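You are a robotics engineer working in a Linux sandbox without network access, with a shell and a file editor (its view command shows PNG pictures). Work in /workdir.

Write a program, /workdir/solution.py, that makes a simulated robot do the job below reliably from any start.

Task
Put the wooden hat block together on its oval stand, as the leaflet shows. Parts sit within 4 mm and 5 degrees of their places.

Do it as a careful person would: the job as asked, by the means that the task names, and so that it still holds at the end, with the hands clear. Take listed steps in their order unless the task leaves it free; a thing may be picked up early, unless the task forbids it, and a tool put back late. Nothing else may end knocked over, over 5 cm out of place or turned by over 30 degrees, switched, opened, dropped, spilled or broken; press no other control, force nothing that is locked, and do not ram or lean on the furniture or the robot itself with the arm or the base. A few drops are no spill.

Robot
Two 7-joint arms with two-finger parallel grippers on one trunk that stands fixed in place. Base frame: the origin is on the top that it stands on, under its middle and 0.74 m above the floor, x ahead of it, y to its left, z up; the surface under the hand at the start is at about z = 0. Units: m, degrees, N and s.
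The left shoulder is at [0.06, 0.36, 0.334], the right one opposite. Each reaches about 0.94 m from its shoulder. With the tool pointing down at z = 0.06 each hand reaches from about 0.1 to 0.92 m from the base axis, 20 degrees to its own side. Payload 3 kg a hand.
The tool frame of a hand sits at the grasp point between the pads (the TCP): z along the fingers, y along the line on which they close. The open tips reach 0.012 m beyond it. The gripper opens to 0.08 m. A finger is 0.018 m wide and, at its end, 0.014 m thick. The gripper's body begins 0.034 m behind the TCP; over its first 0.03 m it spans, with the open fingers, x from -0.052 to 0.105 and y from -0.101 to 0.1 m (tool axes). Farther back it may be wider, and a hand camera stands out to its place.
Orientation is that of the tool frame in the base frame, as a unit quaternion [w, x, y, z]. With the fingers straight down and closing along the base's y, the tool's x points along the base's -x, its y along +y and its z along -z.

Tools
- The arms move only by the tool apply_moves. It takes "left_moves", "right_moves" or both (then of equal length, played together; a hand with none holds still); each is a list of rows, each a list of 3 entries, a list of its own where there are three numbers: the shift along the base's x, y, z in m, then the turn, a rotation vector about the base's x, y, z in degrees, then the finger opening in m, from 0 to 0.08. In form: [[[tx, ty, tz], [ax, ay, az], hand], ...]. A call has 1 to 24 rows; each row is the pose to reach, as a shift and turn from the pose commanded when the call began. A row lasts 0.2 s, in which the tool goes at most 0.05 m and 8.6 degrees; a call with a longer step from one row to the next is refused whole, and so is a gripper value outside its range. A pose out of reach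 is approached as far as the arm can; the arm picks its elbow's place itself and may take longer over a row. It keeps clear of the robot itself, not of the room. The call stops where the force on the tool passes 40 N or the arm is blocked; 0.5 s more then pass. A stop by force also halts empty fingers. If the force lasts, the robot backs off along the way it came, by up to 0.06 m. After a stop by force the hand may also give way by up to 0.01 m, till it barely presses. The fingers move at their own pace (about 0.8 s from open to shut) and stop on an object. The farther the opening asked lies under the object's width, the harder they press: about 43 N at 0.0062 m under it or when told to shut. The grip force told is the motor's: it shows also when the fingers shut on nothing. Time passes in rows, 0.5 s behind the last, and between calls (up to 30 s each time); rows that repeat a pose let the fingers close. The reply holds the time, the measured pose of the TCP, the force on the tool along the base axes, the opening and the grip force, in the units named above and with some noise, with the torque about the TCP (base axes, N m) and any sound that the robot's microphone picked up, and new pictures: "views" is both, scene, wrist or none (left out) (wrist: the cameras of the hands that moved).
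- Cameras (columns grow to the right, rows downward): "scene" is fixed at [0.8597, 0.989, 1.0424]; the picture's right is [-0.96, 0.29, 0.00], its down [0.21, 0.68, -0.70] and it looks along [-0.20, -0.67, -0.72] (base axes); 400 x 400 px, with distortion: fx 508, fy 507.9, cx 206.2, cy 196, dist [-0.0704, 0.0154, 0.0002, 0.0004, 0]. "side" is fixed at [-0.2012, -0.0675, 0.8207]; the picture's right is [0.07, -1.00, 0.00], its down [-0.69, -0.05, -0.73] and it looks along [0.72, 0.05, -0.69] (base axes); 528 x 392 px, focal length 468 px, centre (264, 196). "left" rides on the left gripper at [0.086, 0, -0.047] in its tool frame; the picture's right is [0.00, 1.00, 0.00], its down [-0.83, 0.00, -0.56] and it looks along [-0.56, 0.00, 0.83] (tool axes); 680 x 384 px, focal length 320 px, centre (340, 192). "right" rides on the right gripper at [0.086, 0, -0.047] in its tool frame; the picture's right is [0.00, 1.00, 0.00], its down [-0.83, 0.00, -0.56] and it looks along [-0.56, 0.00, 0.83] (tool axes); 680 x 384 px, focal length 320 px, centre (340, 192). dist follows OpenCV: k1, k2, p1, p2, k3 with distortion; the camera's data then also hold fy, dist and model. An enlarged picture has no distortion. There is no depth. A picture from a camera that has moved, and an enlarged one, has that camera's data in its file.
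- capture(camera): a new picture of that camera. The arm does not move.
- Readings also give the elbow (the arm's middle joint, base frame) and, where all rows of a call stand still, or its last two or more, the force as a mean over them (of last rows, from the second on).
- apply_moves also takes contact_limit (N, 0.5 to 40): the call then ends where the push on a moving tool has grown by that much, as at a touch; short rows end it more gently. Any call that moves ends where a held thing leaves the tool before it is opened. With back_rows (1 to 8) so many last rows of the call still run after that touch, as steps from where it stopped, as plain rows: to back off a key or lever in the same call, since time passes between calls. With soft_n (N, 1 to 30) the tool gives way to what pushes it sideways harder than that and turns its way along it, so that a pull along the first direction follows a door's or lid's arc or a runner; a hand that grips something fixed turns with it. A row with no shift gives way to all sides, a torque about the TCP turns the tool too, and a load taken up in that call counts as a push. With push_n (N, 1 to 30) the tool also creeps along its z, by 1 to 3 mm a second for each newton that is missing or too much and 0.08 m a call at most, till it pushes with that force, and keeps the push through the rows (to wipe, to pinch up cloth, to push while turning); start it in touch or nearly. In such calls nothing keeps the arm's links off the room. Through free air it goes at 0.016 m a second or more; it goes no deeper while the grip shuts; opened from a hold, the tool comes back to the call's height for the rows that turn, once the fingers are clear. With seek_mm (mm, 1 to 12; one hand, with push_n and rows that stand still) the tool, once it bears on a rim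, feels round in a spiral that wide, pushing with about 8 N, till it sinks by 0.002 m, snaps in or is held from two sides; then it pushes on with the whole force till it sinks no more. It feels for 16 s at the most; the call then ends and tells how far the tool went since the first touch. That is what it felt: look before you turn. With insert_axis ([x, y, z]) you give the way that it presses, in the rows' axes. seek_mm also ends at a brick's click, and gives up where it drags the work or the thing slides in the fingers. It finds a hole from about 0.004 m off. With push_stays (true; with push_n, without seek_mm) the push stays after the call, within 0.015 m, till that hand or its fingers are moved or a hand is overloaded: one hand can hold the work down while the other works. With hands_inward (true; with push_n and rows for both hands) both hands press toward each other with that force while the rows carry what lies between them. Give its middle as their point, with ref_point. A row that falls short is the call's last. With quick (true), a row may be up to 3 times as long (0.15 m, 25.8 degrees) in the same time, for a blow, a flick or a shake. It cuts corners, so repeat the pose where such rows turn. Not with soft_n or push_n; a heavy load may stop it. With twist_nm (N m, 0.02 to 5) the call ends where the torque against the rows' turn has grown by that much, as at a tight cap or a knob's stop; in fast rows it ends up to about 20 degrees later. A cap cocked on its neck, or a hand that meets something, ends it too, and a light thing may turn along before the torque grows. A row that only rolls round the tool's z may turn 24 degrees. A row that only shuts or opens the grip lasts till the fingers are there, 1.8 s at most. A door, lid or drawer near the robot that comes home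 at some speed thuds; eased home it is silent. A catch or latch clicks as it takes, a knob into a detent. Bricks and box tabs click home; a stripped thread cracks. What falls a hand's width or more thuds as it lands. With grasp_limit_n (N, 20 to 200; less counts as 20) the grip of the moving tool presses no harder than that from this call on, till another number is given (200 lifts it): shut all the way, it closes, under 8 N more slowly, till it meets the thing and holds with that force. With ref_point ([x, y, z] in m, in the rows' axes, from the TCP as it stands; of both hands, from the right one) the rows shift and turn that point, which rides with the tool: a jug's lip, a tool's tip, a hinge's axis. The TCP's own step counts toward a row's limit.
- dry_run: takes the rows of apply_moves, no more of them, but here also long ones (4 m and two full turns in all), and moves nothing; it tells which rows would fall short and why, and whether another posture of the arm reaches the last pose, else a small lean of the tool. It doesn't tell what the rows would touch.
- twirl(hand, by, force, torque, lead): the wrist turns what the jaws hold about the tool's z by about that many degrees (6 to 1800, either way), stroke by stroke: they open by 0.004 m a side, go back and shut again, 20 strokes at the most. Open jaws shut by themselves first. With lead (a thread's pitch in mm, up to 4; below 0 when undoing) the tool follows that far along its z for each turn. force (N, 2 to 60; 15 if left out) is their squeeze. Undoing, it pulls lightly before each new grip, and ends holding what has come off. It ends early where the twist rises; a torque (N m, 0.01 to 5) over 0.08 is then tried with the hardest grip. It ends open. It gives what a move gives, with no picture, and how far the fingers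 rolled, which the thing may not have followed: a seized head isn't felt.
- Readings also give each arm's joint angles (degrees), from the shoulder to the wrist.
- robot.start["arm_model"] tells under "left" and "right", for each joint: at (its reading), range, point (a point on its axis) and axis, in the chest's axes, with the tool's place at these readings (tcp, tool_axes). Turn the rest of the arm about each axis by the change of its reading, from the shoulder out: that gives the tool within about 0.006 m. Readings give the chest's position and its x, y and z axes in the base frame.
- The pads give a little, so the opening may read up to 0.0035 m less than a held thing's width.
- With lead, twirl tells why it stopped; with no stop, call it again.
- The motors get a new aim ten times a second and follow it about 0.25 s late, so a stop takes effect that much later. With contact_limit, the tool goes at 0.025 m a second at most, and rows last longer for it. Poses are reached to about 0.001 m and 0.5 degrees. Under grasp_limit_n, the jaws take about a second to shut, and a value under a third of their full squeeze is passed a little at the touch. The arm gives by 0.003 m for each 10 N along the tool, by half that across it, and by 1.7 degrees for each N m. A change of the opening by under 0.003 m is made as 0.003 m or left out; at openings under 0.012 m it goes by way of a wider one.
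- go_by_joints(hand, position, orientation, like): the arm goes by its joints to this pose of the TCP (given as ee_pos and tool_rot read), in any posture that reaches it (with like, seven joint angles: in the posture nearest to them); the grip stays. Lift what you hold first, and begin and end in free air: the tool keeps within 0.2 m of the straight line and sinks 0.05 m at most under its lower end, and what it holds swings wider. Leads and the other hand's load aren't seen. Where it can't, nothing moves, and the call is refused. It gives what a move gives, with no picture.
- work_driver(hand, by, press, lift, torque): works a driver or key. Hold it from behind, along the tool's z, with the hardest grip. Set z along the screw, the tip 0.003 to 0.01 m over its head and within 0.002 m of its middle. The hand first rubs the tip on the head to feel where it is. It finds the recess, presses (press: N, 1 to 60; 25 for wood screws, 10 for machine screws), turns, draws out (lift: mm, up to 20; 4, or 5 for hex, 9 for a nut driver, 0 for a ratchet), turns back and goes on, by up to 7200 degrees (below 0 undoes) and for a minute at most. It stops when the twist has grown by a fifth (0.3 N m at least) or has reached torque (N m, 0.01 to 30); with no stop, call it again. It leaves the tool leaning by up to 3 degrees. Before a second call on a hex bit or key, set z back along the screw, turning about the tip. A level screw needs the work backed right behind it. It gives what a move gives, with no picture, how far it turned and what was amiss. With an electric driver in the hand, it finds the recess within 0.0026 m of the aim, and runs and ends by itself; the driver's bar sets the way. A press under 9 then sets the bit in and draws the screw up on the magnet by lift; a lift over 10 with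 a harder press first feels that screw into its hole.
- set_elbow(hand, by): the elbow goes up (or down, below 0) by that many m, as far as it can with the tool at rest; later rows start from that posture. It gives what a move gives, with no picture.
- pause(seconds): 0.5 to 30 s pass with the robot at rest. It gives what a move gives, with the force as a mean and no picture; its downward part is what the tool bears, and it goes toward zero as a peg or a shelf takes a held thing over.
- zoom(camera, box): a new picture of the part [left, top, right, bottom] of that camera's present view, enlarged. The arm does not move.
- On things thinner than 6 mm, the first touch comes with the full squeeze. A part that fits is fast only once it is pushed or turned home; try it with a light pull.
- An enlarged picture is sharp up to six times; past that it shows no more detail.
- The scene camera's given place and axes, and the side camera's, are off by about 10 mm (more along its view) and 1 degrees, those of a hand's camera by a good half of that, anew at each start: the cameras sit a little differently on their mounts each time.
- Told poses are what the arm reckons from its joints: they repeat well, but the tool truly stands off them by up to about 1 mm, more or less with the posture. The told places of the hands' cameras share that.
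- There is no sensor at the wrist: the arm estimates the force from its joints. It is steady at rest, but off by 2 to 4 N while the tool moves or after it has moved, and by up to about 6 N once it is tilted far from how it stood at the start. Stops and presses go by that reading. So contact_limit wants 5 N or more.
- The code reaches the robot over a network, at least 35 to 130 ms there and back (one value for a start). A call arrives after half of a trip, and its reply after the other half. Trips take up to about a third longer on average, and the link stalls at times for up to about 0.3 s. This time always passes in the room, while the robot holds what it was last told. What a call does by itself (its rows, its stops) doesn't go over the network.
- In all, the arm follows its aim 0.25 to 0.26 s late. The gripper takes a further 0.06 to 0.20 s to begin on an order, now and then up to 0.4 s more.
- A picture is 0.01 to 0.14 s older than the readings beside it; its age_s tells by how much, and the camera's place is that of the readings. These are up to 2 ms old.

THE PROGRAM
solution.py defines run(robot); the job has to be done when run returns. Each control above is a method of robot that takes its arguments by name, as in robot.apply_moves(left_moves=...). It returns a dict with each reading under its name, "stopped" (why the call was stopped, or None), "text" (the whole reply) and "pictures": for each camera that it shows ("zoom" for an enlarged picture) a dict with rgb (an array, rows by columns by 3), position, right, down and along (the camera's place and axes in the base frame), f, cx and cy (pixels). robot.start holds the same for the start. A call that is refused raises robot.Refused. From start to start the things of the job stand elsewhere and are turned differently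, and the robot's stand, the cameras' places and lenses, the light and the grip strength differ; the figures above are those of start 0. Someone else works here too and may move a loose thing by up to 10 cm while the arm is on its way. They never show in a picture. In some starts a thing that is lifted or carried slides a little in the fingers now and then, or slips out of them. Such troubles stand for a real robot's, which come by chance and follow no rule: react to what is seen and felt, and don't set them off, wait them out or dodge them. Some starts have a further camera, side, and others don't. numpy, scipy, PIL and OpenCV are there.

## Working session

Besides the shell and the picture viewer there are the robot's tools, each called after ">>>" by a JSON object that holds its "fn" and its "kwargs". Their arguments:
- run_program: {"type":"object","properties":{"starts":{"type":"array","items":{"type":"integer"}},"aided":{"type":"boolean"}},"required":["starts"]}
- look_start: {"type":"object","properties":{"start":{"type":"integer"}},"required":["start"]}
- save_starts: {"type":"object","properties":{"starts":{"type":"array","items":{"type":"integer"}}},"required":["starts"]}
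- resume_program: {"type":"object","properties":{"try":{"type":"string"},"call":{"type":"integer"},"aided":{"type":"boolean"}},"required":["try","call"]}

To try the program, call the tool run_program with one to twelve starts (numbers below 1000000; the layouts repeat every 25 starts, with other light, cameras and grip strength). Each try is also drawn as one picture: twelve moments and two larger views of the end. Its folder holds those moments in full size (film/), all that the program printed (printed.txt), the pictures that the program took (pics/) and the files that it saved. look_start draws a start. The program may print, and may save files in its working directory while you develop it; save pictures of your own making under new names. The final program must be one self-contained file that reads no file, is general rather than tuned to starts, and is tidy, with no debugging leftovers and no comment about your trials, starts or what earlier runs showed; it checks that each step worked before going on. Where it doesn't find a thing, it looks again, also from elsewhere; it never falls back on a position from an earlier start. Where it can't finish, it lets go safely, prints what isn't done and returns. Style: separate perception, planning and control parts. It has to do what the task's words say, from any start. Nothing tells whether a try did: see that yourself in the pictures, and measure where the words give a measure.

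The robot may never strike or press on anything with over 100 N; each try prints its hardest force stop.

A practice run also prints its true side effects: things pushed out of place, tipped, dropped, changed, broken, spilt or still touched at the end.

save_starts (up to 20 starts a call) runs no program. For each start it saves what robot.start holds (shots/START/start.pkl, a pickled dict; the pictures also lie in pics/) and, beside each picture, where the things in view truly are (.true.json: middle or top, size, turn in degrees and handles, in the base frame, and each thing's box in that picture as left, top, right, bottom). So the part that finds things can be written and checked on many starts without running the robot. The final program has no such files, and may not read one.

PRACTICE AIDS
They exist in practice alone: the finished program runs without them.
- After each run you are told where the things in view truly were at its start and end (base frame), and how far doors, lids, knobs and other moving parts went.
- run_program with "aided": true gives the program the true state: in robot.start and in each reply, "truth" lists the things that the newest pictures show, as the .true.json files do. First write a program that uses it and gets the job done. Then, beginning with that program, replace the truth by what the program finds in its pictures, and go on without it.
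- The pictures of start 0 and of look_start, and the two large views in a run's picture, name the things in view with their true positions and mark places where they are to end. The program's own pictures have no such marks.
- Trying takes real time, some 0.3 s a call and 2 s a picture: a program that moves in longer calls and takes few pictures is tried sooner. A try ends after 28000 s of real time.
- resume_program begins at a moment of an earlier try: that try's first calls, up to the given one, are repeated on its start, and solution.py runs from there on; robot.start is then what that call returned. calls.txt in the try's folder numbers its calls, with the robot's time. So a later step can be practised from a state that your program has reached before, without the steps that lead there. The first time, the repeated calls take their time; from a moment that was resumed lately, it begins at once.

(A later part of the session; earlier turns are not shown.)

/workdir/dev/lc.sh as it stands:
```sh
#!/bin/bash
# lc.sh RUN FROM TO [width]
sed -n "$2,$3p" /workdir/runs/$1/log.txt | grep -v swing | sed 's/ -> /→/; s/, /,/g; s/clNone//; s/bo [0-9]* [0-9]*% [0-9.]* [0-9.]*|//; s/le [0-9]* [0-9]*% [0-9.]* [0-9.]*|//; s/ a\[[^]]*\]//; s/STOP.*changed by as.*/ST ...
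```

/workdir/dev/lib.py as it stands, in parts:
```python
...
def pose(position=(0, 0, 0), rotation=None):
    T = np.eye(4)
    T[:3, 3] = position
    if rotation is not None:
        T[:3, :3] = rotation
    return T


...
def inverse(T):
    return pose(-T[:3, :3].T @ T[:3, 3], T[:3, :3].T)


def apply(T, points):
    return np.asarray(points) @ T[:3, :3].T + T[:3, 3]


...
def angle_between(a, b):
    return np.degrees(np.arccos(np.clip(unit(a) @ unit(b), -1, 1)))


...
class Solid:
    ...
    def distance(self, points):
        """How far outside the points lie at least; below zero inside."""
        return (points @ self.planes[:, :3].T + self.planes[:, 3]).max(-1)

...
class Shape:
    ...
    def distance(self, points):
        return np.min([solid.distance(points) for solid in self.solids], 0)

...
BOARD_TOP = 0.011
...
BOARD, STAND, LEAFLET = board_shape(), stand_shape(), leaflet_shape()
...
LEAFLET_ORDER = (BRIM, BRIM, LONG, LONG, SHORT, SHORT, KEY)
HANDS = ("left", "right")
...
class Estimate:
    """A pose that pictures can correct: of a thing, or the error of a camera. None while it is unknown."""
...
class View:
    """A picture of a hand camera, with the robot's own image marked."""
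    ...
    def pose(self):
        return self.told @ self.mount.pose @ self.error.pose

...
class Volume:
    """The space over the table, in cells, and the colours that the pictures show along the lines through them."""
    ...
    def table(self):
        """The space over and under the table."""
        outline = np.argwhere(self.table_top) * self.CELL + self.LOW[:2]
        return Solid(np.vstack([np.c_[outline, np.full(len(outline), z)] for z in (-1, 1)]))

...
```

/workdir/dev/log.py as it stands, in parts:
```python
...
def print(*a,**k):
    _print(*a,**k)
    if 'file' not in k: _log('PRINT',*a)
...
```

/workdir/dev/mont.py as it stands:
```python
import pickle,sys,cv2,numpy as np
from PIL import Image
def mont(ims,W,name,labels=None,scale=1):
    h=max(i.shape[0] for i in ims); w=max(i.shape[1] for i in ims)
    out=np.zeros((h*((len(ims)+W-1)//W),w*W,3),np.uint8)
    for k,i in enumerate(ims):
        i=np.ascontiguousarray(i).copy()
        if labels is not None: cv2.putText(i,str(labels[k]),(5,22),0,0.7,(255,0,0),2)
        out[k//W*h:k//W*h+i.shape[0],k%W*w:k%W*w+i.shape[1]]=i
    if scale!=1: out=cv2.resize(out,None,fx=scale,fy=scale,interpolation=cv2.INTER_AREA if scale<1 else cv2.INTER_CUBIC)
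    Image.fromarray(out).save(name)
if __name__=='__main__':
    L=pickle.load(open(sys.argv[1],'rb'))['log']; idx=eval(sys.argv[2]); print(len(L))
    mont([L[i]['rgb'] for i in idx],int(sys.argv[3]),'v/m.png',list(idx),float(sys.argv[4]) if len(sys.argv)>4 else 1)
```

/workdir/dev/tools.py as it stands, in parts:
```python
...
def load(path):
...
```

```bash
cd /workdir/dev && n=$(grep -n "PLAN left sh" ../runs/050_start66/log.txt | tail -1 | cut -d: -f1); ./lc.sh 050_start66 $n $((n+62)) 140 | grep -v "^  track"; echo; n=$(grep -n "PLAN left sh" ../runs/050_start67/log.txt | tail -1 | cut -d: -f1); ./lc.sh 050_start67 $n $((n+16)) 140 | grep -v "^  track"
```

```text
SEATED br 0.4 0.1 -0.5|br 1.3 0.1 -0.4|
PLAN right lo at [0.357,0.338,0.01] grasp [0.0,0.0,0.077] lean 9 seat True [0.484,0.076,0.027] q [65.0,49.0,0.0,62.0,2.0,71.0,-118
#76 r 3r d[-17.6,-1.0,-63.4] o64 cl12.0→[352.5,336.6,147.1] F[-0.1,0.6,2.1] w63.6  
#78 r 4r d[-3.3,0.7,-61.1] o64 cl12.0→[349.5,337.0,85.8] F[-0.4,-0.8,2.0] w63.6  
#79 r 3r d[0.0,0.0,0.0] o0 →[349.5,336.8,85.5] F[-0.4,-0.9,1.2] w49.5  
#80 r 2r d[0.0,0.0,12.0] o0 →[349.0,337.2,97.6] F[-1.1,0.3,-3.3] w49.5  
#82 r 20r d[12.1,-21.8,57.8] o0 →[360.8,315.5,155.8] F[-1.1,0.3,-2.4] w49.5  
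#83 r 11r d[132.6,-240.1,0.0] o0 →[493.8,75.4,155.7] F[-0.5,0.7,-1.4] w49.5  
#87 r 2r d[-0.7,-1.1,-13.3] o0 cl12.0→[493.0,74.3,142.3] F[-0.7,-0.9,-1.1] w49.5  
#90 r 1r d[0.0,-0.1,-0.0] o0 cl12.0→[493.0,74.3,142.4] F[-0.7,-0.9,-1.1] w49.5  
#91 r 2r d[0.1,-0.1,-37.6] o0 cl9.0→[493.8,74.5,107.8] F[-1.2,-1.7,5.2] w49.3  
#92 r 4r d[0.0,0.0,34.5] o0 →[493.2,74.0,139.4] F[-0.5,0.7,-3.9] w49.3  
#95 r 2r d[0.1,-2.3,6.3] o0 cl12.0→[493.5,71.6,145.0] F[-0.7,0.0,-3.2] w49.3  
#98 r 1r d[-0.1,-0.2,0.4] o0 cl12.0→[493.4,71.7,145.1] F[-0.6,0.1,-3.3] w49.3  
#99 r 2r d[0.0,-0.3,-37.2] o0 cl9.0→[494.1,71.3,108.0] F[0.0,-1.4,-0.7] w49.3  
#100 r 1r d[-10.7,0.1,-0.6] o0 cl9.0→[482.6,71.3,107.8] F[1.1,-1.2,-2.2] w49.3  
#101 r 1r d[0.8,0.1,-5.4] o0 cl9.0→[483.3,71.3,106.8] F[0.1,-1.2,-2.4] w49.3 STOP
#102 r 3r d[0.0,0.0,0.0] o59 →[483.2,71.5,106.8] F[0.3,-0.7,0.8] w59.2  
#103 r 7r d[0.4,-9.9,103.2] o59 →[483.2,61.1,210.3] F[-0.4,-0.2,-0.2] w59.2  
SEATED br 0.5 0.2 -0.4|br 0.7 -0.8 -0.6|lo 0.3 0.6 -0.9|
PLAN left lo at [0.516,0.352,0.012] grasp [0.0,0.0,0.075] lean 0 seat True [0.585,0.077,0.027] q [1.0,-5.0,-0.0,144.0,0.0,41.0,90.
#109 l 3r d[-0.5,-0.3,-62.8] o64 cl12.0→[515.4,351.8,147.0] F[-0.1,0.7,1.4] w63.8  
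#111 l 4r d[-0.6,0.2,-60.0] o64 cl12.0→[514.6,351.7,87.5] F[0.7,0.3,0.5] w63.8  
#112 l 3r d[0.0,0.0,0.0] o0 →[514.6,351.7,87.2] F[0.9,0.1,0.4] w49.5  
#113 l 2r d[0.0,0.0,12.0] o0 →[514.1,352.0,98.8] F[-0.1,0.8,-3.7] w49.5  
#115 l 20r d[-80.2,-26.9,7.8] o0 →[434.1,324.4,107.4] F[0.2,0.0,-1.7] w49.5  
#116 l 20r d[0.0,0.0,122.2] o0 →[433.5,324.6,229.2] F[-0.8,-0.1,-3.4] w49.3  
#117 l 12r d[141.4,-247.0,0.0] o0 →[575.6,77.3,229.1] F[-0.8,0.5,-3.0] w49.3  
#121 l 4r d[-1.3,2.3,-85.1] o0 cl12.0→[574.2,80.6,144.1] F[0.5,0.4,-2.6] w49.3  
#124 l 1r d[-0.0,-0.6,1.2] o0 cl12.0→[574.8,79.8,145.5] F[-0.4,0.5,-2.6] w49.3  
#125 l 2r d[-0.6,0.2,-37.7] o0 cl9.0→[573.5,80.1,107.7] F[1.5,0.0,-1.5] w49.3  
#126 l 1r d[10.7,-0.0,-0.4] o0 cl9.0→[584.4,79.8,106.5] F[-1.0,0.4,-2.7] w49.3  
#127 l 1r d[-0.2,0.3,-4.2] o0 cl9.0→[584.5,79.6,106.0] F[-2.7,1.8,3.5] w49.3  
#128 l 3r d[0.0,0.0,0.0] o59 →[584.3,79.7,106.0] F[-0.6,0.6,0.1] w59.2  
#129 l 8r d[-0.3,0.4,104.0] o59 →[584.0,80.7,206.4] F[-0.1,-0.4,-0.1] w59.2  
SEATED br 0.8 -0.1 -0.3|br -0.1 -0.2 -0.1|lo 0.6 0.4 -0.7|lo 0.5 0.8 -0.3|
PLAN left sh at [0.588,0.314,0.012] grasp [0.0,0.0,0.075] lean 0 seat True [0.534,0.141,0.027] q [5.0,7.0,-0.0,130.0,-0.0,43.0,-93
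#135 l 3r d[0.8,-1.4,-63.0] o68 cl12.0→[588.4,313.3,147.6] F[-0.7,0.6,2.0] w68.2  
#137 l 3r d[-0.2,0.8,-60.7] o68 cl12.0→[588.0,314.4,85.8] F[-0.1,-0.5,1.8] w68.2  
#138 l 3r d[0.0,0.0,0.0] o0 →[587.9,314.5,85.8] F[0.3,0.5,0.9] w53.5  
#139 l 2r d[0.0,0.0,12.0] o0 →[587.8,314.3,98.2] F[-0.9,1.0,-3.1] w53.5  
#141 l 20r d[-75.5,-23.7,6.0] o0 →[512.5,290.1,104.3] F[0.3,1.1,-1.2] w53.5  
#142 l 14r d[22.5,-158.2,118.5] o0 →[535.5,131.6,223.2] F[-0.3,1.4,-2.3] w53.5  
#146 l 2r d[-0.6,-0.6,-12.0] o0 cl12.0→[534.5,131.6,210.4] F[-0.4,-0.3,0.2] w53.5  
#149 l 1r d[0.0,0.1,0.1] o0 cl12.0→[534.5,131.5,210.6] F[-0.6,-0.1,0.2] w53.5  
#150 l 4r d[0.1,0.3,-108.6] o0 cl9.0→[534.7,131.8,102.5] F[0.6,0.4,0.1] w53.5  
#151 l 1r d[-0.1,9.0,-1.0] o0 cl9.0→[534.6,140.7,101.6] F[0.0,-1.3,0.1] w53.5  
#152 l 1r d[-0.0,0.1,-5.1] o0 cl9.0→[534.8,141.1,101.6] F[-0.2,-0.7,0.9] w53.5 STOP
#153 l 3r d[0.0,0.0,0.0] o63 →[534.8,141.1,101.6] F[0.0,-0.4,0.2] w63.6  
#154 l 9r d[-0.0,0.7,108.4] o63 →[535.1,141.6,210.1] F[-0.1,0.4,-1.1] w63.6  

#23 l 5r d[0.6,0.1,-123.9] o56 cl12.0→[494.6,-284.5,85.3] F[0.2,1.6,2.9] w56.0  
#25 l 3r d[-0.5,0.0,-59.6] o56 cl12.0→[494.4,-284.3,26.4] F[-0.2,0.8,1.6] w56.0  
#26 l 3r d[0.0,0.0,0.0] o0 →[494.3,-284.6,26.7] F[0.0,1.2,1.7] w42.7  
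#27 l 2r d[0.0,0.0,12.0] o0 →[494.5,-284.6,38.7] F[-0.7,0.1,-1.4] w42.7  
#29 l 18r d[-72.0,260.2,54.0] o0 →[480.2,-235.2,93.3] F[0.1,-0.8,0.9] w0.0 STOP stopped in row 6 (left hand): the held thing left 
PRINT Setback: the brim half slipped out of the fingers
#30 l 4r d[0.3,0.3,116.7] o0 →[480.7,-234.4,210.7] F[0.8,0.5,1.1] w0.0  
WITHDRAWN
search 4v missing []
PLAN right br at [0.488,-0.365,0.011] grasp [0.046,0.0,0.014] lean 0 seat True [0.603,-0.039,0.026] q [-7.0,-9.0,-0.0,149.0,0.0,40
#43 r 5r d[-0.4,0.0,-124.9] o56 cl12.0→[485.2,-410.7,84.9] F[1.7,0.3,1.8] w56.0  
#45 r 3r d[-0.6,-0.3,-59.3] o56 cl12.0→[484.7,-411.0,25.9] F[0.1,-0.4,1.0] w56.0  
#46 r 3r d[0.0,0.0,0.0] o0 →[484.6,-411.0,26.0] F[0.1,0.0,0.7] w42.8  
#47 r 2r d[0.0,0.0,12.0] o0 →[484.4,-411.3,37.8] F[-0.3,-0.4,-2.1] w42.8  
#49 r 20r d[158.0,347.8,54.5] o0 →[643.0,-63.6,92.4] F[-0.3,-1.3,-1.4] w42.8  
#50 r 1r d[9.3,20.5,-0.0] o0 →[651.8,-43.2,92.4] F[-1.3,0.1,-1.5] w42.8  
#54 r 2r d[-0.8,-0.4,-12.4] o0 cl12.0→[650.9,-43.4,79.7] F[-0.5,-0.4,-1.8] w42.8  
#57 r 1r d[0.3,-0.4,-0.3] o0 cl12.0→[651.4,-43.4,79.2] F[-0.8,1.0,-2.5] w42.8  
#58 r 1r d[-0.2,-0.5,-13.3] o0 cl24.0→[651.6,-44.6,66.0] F[-0.6,-1.6,-0.1] w42.8  
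#59 r 1r d[-3.1,1.0,-1.1] o0 cl24.0→[648.7,-43.1,65.4] F[-0.5,-0.6,-0.6] w42.8  
#60 r 1r d[-0.5,-0.6,-23.0] o0 cl24.0→[647.3,-44.1,42.2] F[1.5,-1.4,-0.7] w42.8  
#61 r 1r d[0.9,0.4,-4.8] o0 cl9.0→[648.2,-43.2,41.8] F[-0.4,-2.3,0.4] w42.8 STOP
#62 r 3r d[0.0,0.0,0.0] o51 →[648.2,-43.2,41.8] F[-0.5,-2.5,0.3] w50.8  
#63 r 13r d[0.1,0.3,168.2] o51 →[647.5,-43.2,209.8] F[0.6,-0.8,-1.0] w50.8  
SEATED br 0.7 -0.1 -0.2|
PLAN left br at [0.494,-0.239,0.011] grasp [0.046,0.0,0.014] lean 0 seat True [0.471,-0.028,0.026] q [57.0,50.0,-0.0,60.0,-0.0,70.
#69 l 5r d[0.2,-0.6,-124.0] o56 cl12.0→[486.0,-285.2,85.7] F[0.2,1.4,2.3] w56.0  
#71 l 3r d[0.2,0.8,-60.1] o56 cl12.0→[486.9,-284.0,25.6] F[-0.2,1.8,2.2] w56.0  
#72 l 3r d[0.0,0.0,0.0] o0 →[486.8,-283.9,25.5] F[-0.5,1.4,2.3] w42.8  
#73 l 2r d[0.0,0.0,12.0] o0 →[486.9,-284.0,37.7] F[0.1,0.1,-1.8] w42.8  
#75 l 20r d[-91.1,-24.4,8.4] o0 →[395.1,-308.1,45.6] F[0.3,-0.6,-1.0] w42.8  
#76 l 14r d[27.0,283.1,46.0] o0 →[422.3,-25.4,92.4] F[0.2,-0.4,0.5] w42.8  
#80 l 2r d[0.3,0.5,-12.8] o0 cl12.0→[423.2,-24.4,79.5] F[-1.0,0.5,-0.5] w42.8  
#83 l 1r d[-0.4,-0.8,0.0] o0 cl12.0→[422.5,-25.4,79.1] F[0.0,1.0,0.0] w42.8  
#84 l 1r d[0.3,0.2,-13.1] o0 cl24.0→[422.1,-25.4,65.8] F[1.0,-0.4,1.1] w42.8  
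#85 l 1r d[3.3,-0.1,-0.8] o0 cl24.0→[426.4,-25.2,65.6] F[-1.0,0.1,-0.2] w42.8  
#86 l 1r d[-0.7,-0.3,-23.1] o0 cl24.0→[425.6,-26.1,42.4] F[0.5,0.2,2.2] w42.8  
#87 l 1r d[0.1,0.6,-4.9] o0 cl9.0→[425.2,-25.7,41.4] F[0.6,0.5,0.1] w42.8 STOP
#88 l 3r d[0.0,0.0,0.0] o51 →[425.2,-25.7,41.4] F[0.3,0.6,1.6] w50.8  
#89 l 13r d[-0.2,0.0,168.6] o51 →[425.0,-25.8,210.4] F[-0.1,0.4,-0.6] w50.8  
SEATED br 0.1 0.5 -0.1|br 0.6 0.3 0.0|
PLAN right lo at [0.328,0.12,0.0] grasp [0.0,0.0,0.075] lean 0 seat True [0.533,-0.085,0.026] q [61.0,10.0,0.0,126.0,0.0,45.0,-11.
#95 r 3r d[0.1,-0.1,-75.1] o64 cl12.0→[329.3,120.0,134.8] F[-1.0,-1.9,1.0] w63.8  
#97 r 3r d[-0.9,0.1,-59.6] o64 cl12.0→[327.5,120.3,74.8] F[-0.6,-1.0,1.5] w63.8  
#98 r 3r d[0.0,0.0,0.0] o0 →[327.5,120.1,74.9] F[-1.3,-1.8,2.1] w49.6  
#99 r 2r d[0.0,0.0,12.0] o0 →[327.6,119.8,87.2] F[0.1,-0.7,-2.6] w49.6  
#101 r 20r d[58.7,0.1,42.1] o0 →[385.9,120.0,129.4] F[-0.4,-0.1,-3.1] w49.6  
#102 r 13r d[146.9,-194.7,23.2] o0 →[533.4,-74.6,152.2] F[-0.3,-0.3,-2.1] w49.4  
#106 r 2r d[2.1,-1.1,-10.4] o0 cl12.0→[535.5,-76.1,141.6] F[0.7,-1.1,-2.4] w49.4  
#109 r 1r d[-0.2,0.2,0.6] o0 cl12.0→[535.6,-76.1,143.1] F[0.6,-1.0,-2.2] w49.4  
#110 r 2r d[-0.3,0.2,-38.4] o0 cl9.0→[534.9,-75.0,104.4] F[0.4,-0.2,0.0] w49.4  
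#111 r 1r d[-0.5,-10.9,-0.2] o0 cl9.0→[534.2,-85.4,104.1] F[-0.5,0.4,-2.2] w49.4  
#112 r 1r d[0.2,-0.5,-4.9] o0 cl9.0→[534.5,-85.9,104.0] F[-0.3,-0.4,-3.4] w49.4 STOP
#113 r 3r d[0.0,0.0,0.0] o59 →[534.5,-85.8,104.0] F[-0.6,-0.8,-0.7] w59.4  
#114 r 8r d[1.2,-0.2,106.0] o59 →[535.4,-86.6,209.9] F[-1.3,-0.9,-1.4] w59.4  
SEATED br -0.1 0.1 -0.4|br 0.6 -0.5 -0.2|lo -0.2 0.7 -0.3|
PLAN left lo at [0.516,0.244,0.012] grasp [0.0,0.0,0.075] lean 0 seat True [0.542,0.017,0.026] q [14.0,-2.0,0.0,141.0,0.0,41.0,-82
#120 l 3r d[-1.3,-0.9,-62.6] o64 cl12.0→[515.2,243.9,146.8] F[-0.5,0.6,3.2] w63.8  
#122 l 4r d[-0.2,0.0,-60.0] o64 cl12.0→[514.8,243.3,87.3] F[-0.1,0.7,3.0] w63.8  
#123 l 3r d[0.0,0.0,0.0] o0 →[514.7,243.2,87.3] F[-0.7,0.6,3.3] w49.6  
#124 l 2r d[0.0,0.0,12.0] o0 →[514.6,243.3,99.3] F[-0.9,0.3,-2.8] w49.6  
#126 l 20r d[-85.4,-57.1,8.4] o0 →[429.3,186.6,107.9] F[-0.6,1.4,-2.2] w49.6  
#127 l 12r d[110.9,-178.7,46.2] o0 →[540.7,7.0,154.1] F[-0.4,1.8,-1.8] w49.6  
#131 l 2r d[-0.6,-0.6,-12.3] o0 cl12.0→[539.3,6.6,141.8] F[-0.6,1.7,-0.3] w49.6  
#134 l 1r d[0.6,-0.1,0.0] o0 cl12.0→[540.8,7.3,141.1] F[0.4,0.8,-1.1] w49.6  
#135 l 2r d[-0.9,-0.8,-36.8] o0 cl9.0→[540.1,5.9,104.8] F[0.4,1.0,-0.2] w49.6  
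#136 l 1r d[0.7,10.5,-1.0] o0 cl9.0→[540.5,16.3,103.6] F[-1.1,-0.2,-2.0] w49.6  
#137 l 1r d[0.3,0.1,-4.8] o0 cl9.0→[540.8,16.6,103.3] F[-0.9,0.0,-1.3] w49.6 STOP
#138 l 3r d[0.0,0.0,0.0] o59 →[540.8,16.5,103.3] F[-0.6,0.1,1.2] w59.5  
#139 l 9r d[-0.2,0.2,106.7] o59 →[539.8,17.1,210.2] F[0.3,0.5,0.0] w59.5  
SEATED br 0.2 0.1 -0.4|br 0.5 -0.4 -0.0|lo 0.2 0.7 -0.6|lo -0.1 -0.2 -0.2|
PLAN right sh at [0.648,0.157,0.012] grasp [0.0,0.0,0.075] lean 0 seat True [0.473,-0.028,0.026] q [41.0,54.0,0.0,54.0,-0.0,72.0,-
#145 r 3r d[0.1,-0.7,-63.6] o68 cl12.0→[648.5,155.8,145.9] F[0.8,-0.3,0.9] w68.5  
#147 r 3r d[-0.2,0.7,-59.1] o68 cl12.0→[648.2,157.4,87.1] F[-0.5,-1.7,2.4] w68.5  
#148 r 3r d[0.0,0.0,0.0] o0 →[648.0,157.0,86.7] F[-0.3,-2.4,0.9] w53.3  
#149 r 2r d[0.0,0.0,12.0] o0 →[648.2,157.1,99.5] F[-0.5,-0.2,-2.1] w53.3  
```

View /workdir/runs/050_start66/film.png

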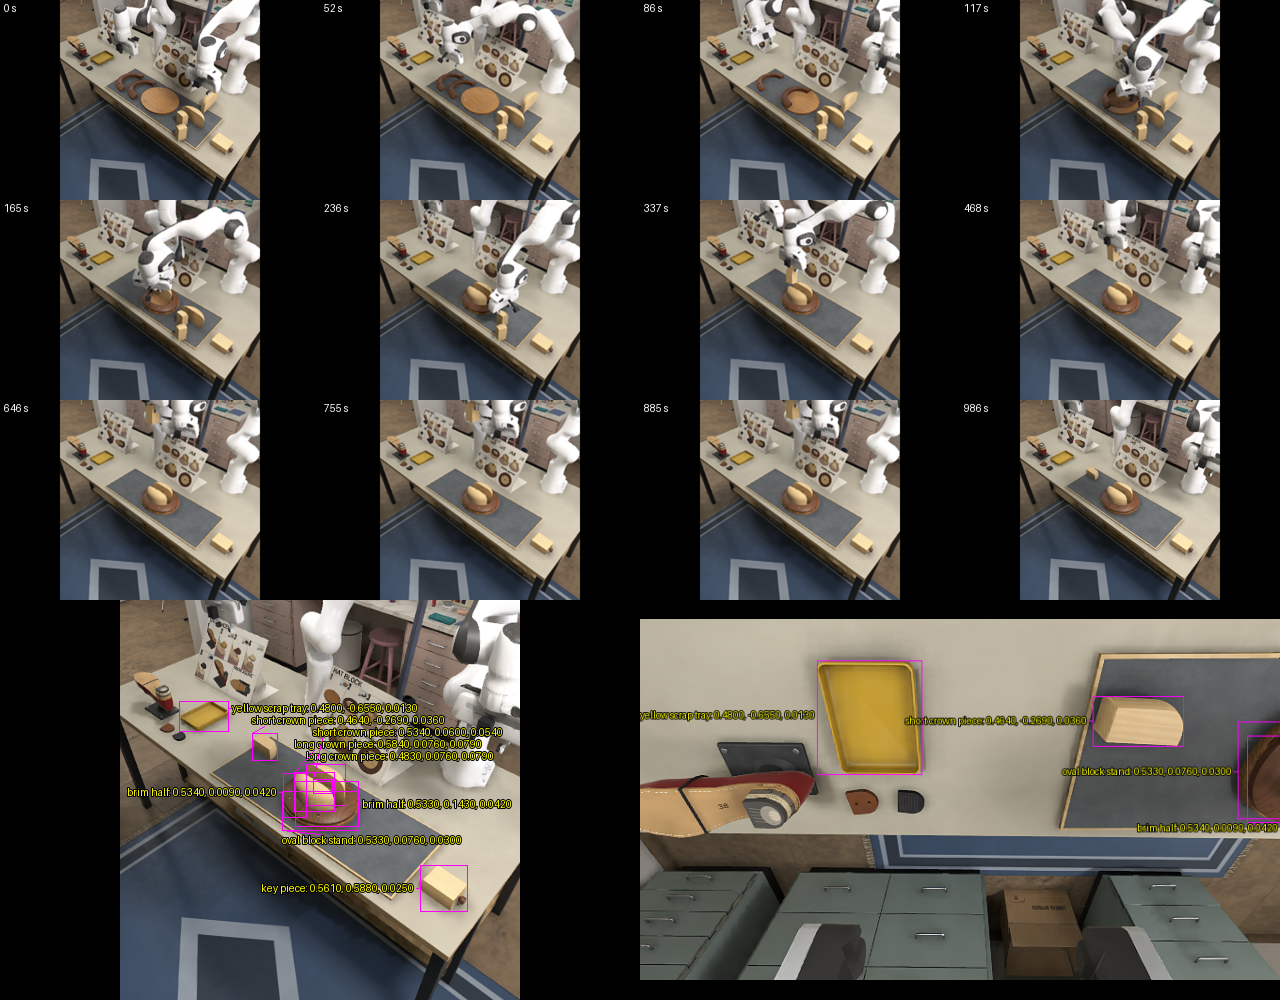

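```bash
cd /workdir/dev && n=$(grep -n "PLAN.* left sh" ../runs/050_start66/log.txt | tail -1 | cut -d: -f1); sed -n "$n,$((n+70))p" ../runs/050_start66/log.txt | sed 's/ -> /→/; s/, /,/g; s/clNone//; s/bo [0-9]* [0-9]*% [0-9.]* [0-9.]*|//; s/le [0-9]* [0-9]*% [0-9.]* [0-9.]*|//; s/st [0-9]* [0-9]*% [0-9.]* [0-9.]*|//; s/br [0-9]* [0-9]*% [0-9.]* [0-9.]*|//g; s/ a\[[^]]*\]//; s/STOP.*changed by as.*/STOP/; s/ t[0-9]* / /; s/ [0-9.]*s / /' | cut -c1-135
```

```text
PLAN left sh at [0.673,0.369,0.012] grasp [0.0,0.0,0.075] lean 0 seat True [0.535,0.013,0.027] q [-1.0,19.0,0.0,112.0,0.0,49.0,-30.0]
#157 swing r [0.4,-0.52,0.42]
#158 swing l [0.67,0.37,0.21]
  track 1v sh 119 92% 0.3 0.1|
#160 l 3r d[0.2,-0.4,-63.2] o68 cl12.0→[673.0,369.0,146.8] F[0.3,-0.3,1.4] w68.4  
  track 1v sh 178 91% 0.1 0.0|
#162 l 4r d[0.3,-0.2,-59.6] o68 cl12.0→[673.3,368.5,87.3] F[0.4,-0.9,2.0] w68.4  
#163 l 3r d[0.0,0.0,0.0] o0 →[673.3,368.2,87.3] F[0.2,-0.8,2.0] w53.2  
#164 l 2r d[0.0,0.0,12.0] o0 →[673.5,368.5,99.5] F[0.2,0.6,-2.0] w53.2  
  track 1v *sh 100 97% 1.7 0.5|
#166 l 20r d[-199.1,-114.0,76.8] o0 →[473.8,254.7,176.4] F[0.6,0.4,-1.9] w48.6  
#167 l 14r d[60.6,-233.5,47.4] o0 →[535.5,21.0,223.0] F[-0.7,2.3,-1.3] w48.6  
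#168 swing r [0.53,-0.22,0.35]
  track 2v lo 173 84% 0.3 0.0|lo 179 56% 0.1 0.2|*sh 147 18% 2.7 2.0|sh LOST|
PRINT Setback: the short crown piece is no longer where it was
#171 l 1r d[0.0,0.0,20.0] o0 →[535.1,21.8,242.9] F[0.4,-0.3,-1.3] w48.6  
WITHDRAWN
#172 swing r [0.4,-0.52,0.42]
#173 swing r [0.49,-0.45,0.47]
#175 swing r [0.45,-0.15,0.47]
#177 swing r [0.54,-0.15,0.49]
#179 swing r [0.54,-0.54,0.46]
#181 swing r [0.4,-0.52,0.42]
  track 4v lo 46 79% 0.8 0.1|lo 120 53% 0.7 0.0|*sh 64 7% 1.4 0.1|
search 4v missing []
#182 l 4r d[2.4,-1.5,-1.1] o0 →[537.6,20.4,242.2] F[-1.1,1.1,-1.8] w48.4  
#183 swing r [0.53,-0.23,0.35]
  track 2v lo 175 86% 1.0 0.1|lo 182 60% 0.5 0.1|*sh 172 69% 39.0 22.3|sh LOST|
PRINT Setback: the short crown piece is no longer where it was
#186 l 1r d[0.0,0.0,20.0] o0 →[537.9,19.7,262.1] F[0.1,1.6,-2.5] w48.4  
WITHDRAWN
#187 swing r [0.4,-0.52,0.42]
#188 swing r [0.49,-0.45,0.47]
#190 swing r [0.45,-0.15,0.47]
#192 swing r [0.54,-0.15,0.49]
#194 swing r [0.54,-0.54,0.46]
#196 swing r [0.4,-0.52,0.42]
  track 4v lo 53 81% 0.8 0.1|lo 126 63% 0.6 0.0|*sh 75 71% 1.6 1.9|
search 4v missing []
#197 l 20r d[13.5,-116.2,-2.5] o0 →[551.2,-96.7,259.1] F[-1.2,2.2,-1.7] w48.4  
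#198 l 20r d[14.2,-122.3,-2.6] o0 →[565.4,-218.3,257.6] F[-0.4,0.6,-2.3] w48.4  
#199 l 6r d[4.3,-36.7,-0.8] o0 →[569.3,-255.0,256.1] F[0.0,1.6,-1.2] w48.4  
#200 swing r [0.72,-0.39,0.33]
  track 2v lo 58 79% 0.7 0.0|lo 40 86% 0.4 0.1|*sh 206 95% 1.6 0.5|ke 46 80% 0.9 0.6|
#203 l 6r d[0.4,-0.1,-138.8] o0 cl12.0→[569.8,-255.6,117.0] F[-0.1,-1.1,0.0] w48.4  
  track 2v lo 23 85% 0.1 0.0|lo 31 93% 0.1 0.0|*sh 183 93% 1.0 0.1|ke 45 84% 0.4 0.6|
#206 l 1r d[0.1,0.1,1.5] o0 cl12.0→[569.9,-255.8,119.1] F[1.3,-0.1,-1.3] w48.4  
#207 l 1r d[-0.0,0.3,-21.6] o0 cl9.0→[570.1,-255.7,105.2] F[0.5,0.3,1.2] w48.4 STOP
#208 l 3r d[0.0,0.0,0.0] o63 →[570.1,-255.7,105.2] F[0.7,0.2,0.6] w62.5  
#209 l 8r d[-13.3,19.0,104.8] o63 →[556.5,-236.0,210.0] F[0.2,-0.9,-1.2] w62.5  
  track 2v lo 58 74% 0.1 0.0|lo 40 90% 0.1 0.0|sh 209 94% 1.5 0.0|ke 45 82% 0.3 0.3|
SEATED br 1.1 -0.8 -0.6|br -0.1 -0.3 -0.3|lo 0.7 0.2 -0.9|lo 0.1 0.8 -0.6|sh 0.0 -1.4 -0.7|
PLAN right sh at [0.577,-0.251,0.011] grasp [0.0,0.0,0.075] lean 0 seat True [0.535,0.012,0.027] q [12.0,6.0,-0.0,130.0,0.0,43.0,-78.0]
#212 swing l [0.4,0.52,0.42]
#213 swing r [0.58,-0.25,0.21]
  track 1v sh 119 97% 0.5 0.0|
#215 r 3r d[0.8,0.1,-63.4] o68 cl12.0→[577.6,-251.4,146.6] F[-1.1,0.5,1.8] w68.2  
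  track 1v sh 181 93% 0.4 0.1|
#217 r 3r d[-0.3,0.5,-60.5] o68 cl12.0→[577.6,-250.7,85.6] F[-1.4,-0.1,1.4] w68.2  
#218 r 3r d[0.0,0.0,0.0] o0 →[577.4,-251.0,85.5] F[-1.1,0.4,1.1] w53.2  
#219 r 2r d[0.0,0.0,12.0] o0 →[577.7,-250.7,97.7] F[-1.0,-0.1,-1.2] w53.2  
  track 1v *sh 99 100% 2.2 1.0|
#221 r 20r d[-59.5,115.2,6.8] o0 →[518.3,-135.6,104.2] F[-0.4,-0.6,0.0] w53.2  
#222 r 16r d[17.3,158.0,118.5] o0 →[535.5,22.9,222.8] F[-1.1,-1.5,-0.7] w53.2  
#223 swing l [0.53,0.25,0.29]
  track 2v lo 186 85% 0.5 0.2|lo 187 65% 0.5 0.2|*sh 152 90% 1.5 0.3|sh LOST|
PRINT Setback: the short crown piece is no longer where it was
#226 r 1r d[0.0,0.0,20.0] o0 →[535.5,22.4,243.1] F[-0.6,0.2,-1.2] w53.2  
WITHDRAWN
#227 swing l [0.4,0.52,0.42]
#228 swing l [0.49,0.45,0.47]
```

```bash
cd /workdir/dev && export OMP_NUM_THREADS=1 OPENBLAS_NUM_THREADS=1 && cat > t43.py <<'E'
# how far dropped parts travel, against the height they fell from
from tools import *
rows=[]
for f in sorted(glob.glob('../runs/0[2-5]*/log.txt')):
    if 'slipped' not in open(f).read(): continue
    run=f.split('/')[-2]
    try: D=pickle.load(open(f'../runs/{run}/rec.pkl','rb'))
    except Exception: continue
    if not D.get('notes'): continue
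    shapes=(BOARD,LEAFLET,STAND)+LEAFLET_ORDER
    for c,(n,kw,r) in enumerate(D['log'],1):
        if n=='apply_moves' and 'left the tool' in (r.get('stopped') or ''):
            h='left' if 'left_moves' in kw else 'right'
            def tool(r):
                w,x,y,z=r[h+'_tool_rot']; return pose(r[h+'_ee_pos'],Rotation.from_quat([x,y,z,w]).as_matrix())
            c0,_,poses,_,_=[x for x in D['notes'] if x[0]<c][-1]; T0=tool(D['log'][c0-1][2])
            i=min([i for i in range(3,10) if poses[i] is not None],key=lambda i:shapes[i].distance(apply(inverse(poses[i]),T0[:3,3][None]))[0])
            P=tool(r)@inverse(T0)@poses[i]; s=shapes[i]; foot=apply(P,s.corners)[:,2].min()-BOARD_TOP
            later=[x for x in D['notes'] if x[0]>c and x[2][i] is not None]
            B=inverse(poses[0]); m=apply(B@P,s.middle)
            if later:
                Q=later[0][2][i]; d=np.linalg.norm((apply(Q,s.middle)-apply(P,s.middle))[:2]); tilt=angle_between(Q[:3,2],Z)
            else: d=tilt=np.nan
            rows.append((s.name[:2],foot,d,tilt,np.linalg.norm((P[:3,3]-poses[2][:3,3])[:2]),run))
for s in ('br','lo','sh','ke'):
    print(s,' '.join(f'h{r[1]*100:.0f}:d{r[2]*100:.0f}/t{r[3]:.0f}' for r in sorted(rows,key=lambda r:r[1]) if r[0]==s))
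E
python t43.py; tail -14 ../runs/050_start66/log.txt | cut -c1-170; python - <<'E'
from tools import *
for s in (59,64,63,41,20,60,49):
    sh,poses,mounts=pickle.load(open(f'/tmp/sv/{s}.pkl','rb'))
    M={h:Estimate(pose=m) for h,m in zip(HANDS,mounts)}
    t=Volume([View(x['pic'],M[x['cam']],x['clouds']) for x in sh]).table()
    B=poses[0]; print(s,'edge distance at the board middle and ends',-t.distance(apply(B,[[0,0,0],[.4,0,0],[-.4,0,0],[0,.155,0],[0,-.155,0]])))
E
```

```text
#720 swing l [0.4, 0.52, 0.42]
#721 swing l [0.49, 0.45, 0.47]
#723 swing l [0.45, 0.15, 0.47]
PRINT Setback: go_by_joints was refused: it found no way there; nothing moved
PRINT NOTE 726 right hand out of reach, approached as far as the arm can: row 1 (row 1: the arm is stretched; short by 0.019 m and 0.0 
#726 t972 r 1r d[0.0, 0.0, 20.0] a[0.0, 0.0, 0.0] o0 clNone -> [509.5, 2.1, 657.0] F[0.4, -1.3, -2.5] w53.2  
WITHDRAWN
#727 t977 r 20r d[0.0, 0.0, -593.8] a[0.0, 0.0, 0.0] o0 cl9.0 -> [509.6, 1.7, 562.3] F[2.0, 0.3, -1.2] w53.2 STOP stopped in row 4 (right hand): the force on the tool cha
#728 t979 r 3r d[0.0, 0.0, 0.0] a[0, 0, 0] o63 clNone -> [509.5, 1.9, 562.6] F[1.6, 0.3, -0.1] w63.1  
#729 t980 r 6r d[-1.2, -0.0, 80.0] a[0.0, 0.0, 0.0] o63 clNone -> [508.4, 1.4, 642.5] F[0.3, -0.2, -1.8] w63.1  
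#730 swing l [0.4, 0.52, 0.42]
#731 swing r [0.4, -0.52, 0.42]
PRINT Not done: too many setbacks. Not in place: short crown piece, short crown piece, key piece
wall 1356s calls 731
59 edge distance at the board middle and ends [0.202 0.184 0.219 0.357 0.047]
64 edge distance at the board middle and ends [0.193 0.197 0.189 0.348 0.038]
63 edge distance at the board middle and ends [0.193 0.199 0.186 0.348 0.038]
41 edge distance at the board middle and ends [0.183 0.189 0.176 0.338 0.028]
20 edge distance at the board middle and ends [0.17  0.161 0.174 0.325 0.015]
60 edge distance at the board middle and ends [0.202 0.176 0.228 0.357 0.047]
49 edge distance at the board middle and ends [0.195 0.186 0.199 0.35  0.04 ]Traceback (most recent call last):
  File "/workdir/dev/t43.py", line 16, in <module>
    c0,_,poses,_,_=[x for x in D['notes'] if x[0]<c][-1]; T0=tool(D['log'][c0-1][2])
                                                             ~~~~^^^^^^^^^^^^^^^^^^^
  File "/workdir/dev/t43.py", line 15, in tool
    w,x,y,z=r[h+'_tool_rot']; return pose(r[h+'_ee_pos'],Rotation.from_quat([x,y,z,w]).as_matrix())
            ~^^^^^^^^^^^^^^^
KeyError: 'left_tool_rot'
```

```bash
cd /workdir/dev && export OMP_NUM_THREADS=1 OPENBLAS_NUM_THREADS=1 && sed -i "s/T0=tool(D\['log'\]\[c0-1\]\[2\])/T0=tool([x[2] for x in D['log'][:c0] if h+'_tool_rot' in x[2]][-1])/" t43.py && python t43.py
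```

```text
br h3:d2/t0 h3:d2/t0 h3:d2/t0 h4:d1/t0 h7:d2/t0 h7:d5/t0 h7:d5/t0
lo h3:d6/t8 h6:d11/t92 h7:d0/t0 h7:d4/t0 h7:d3/t89
sh h2:d9/t0 h2:d7/t0 h3:d4/t90 h4:d0/t91 h4:d2/t0 h6:d3/t0 h7:d3/t0 h7:d1/t90 h7:d1/t0 h7:d0/t0 h7:d1/t0 h8:d3/t0 h9:d9/t90 h12:dnan/tnan h12:dnan/tnan h13:d8/t89 h13:d9/t90 h13:d8/t88 h14:d10/t90 h14:d1/t0 h14:d9/t90 h22:dnan/tnan
ke h2:d7/t0 h2:d7/t12 h2:d7/t0 h2:d6/t0 h4:d0/t0 h4:d1/t93 h5:d6/t89
```

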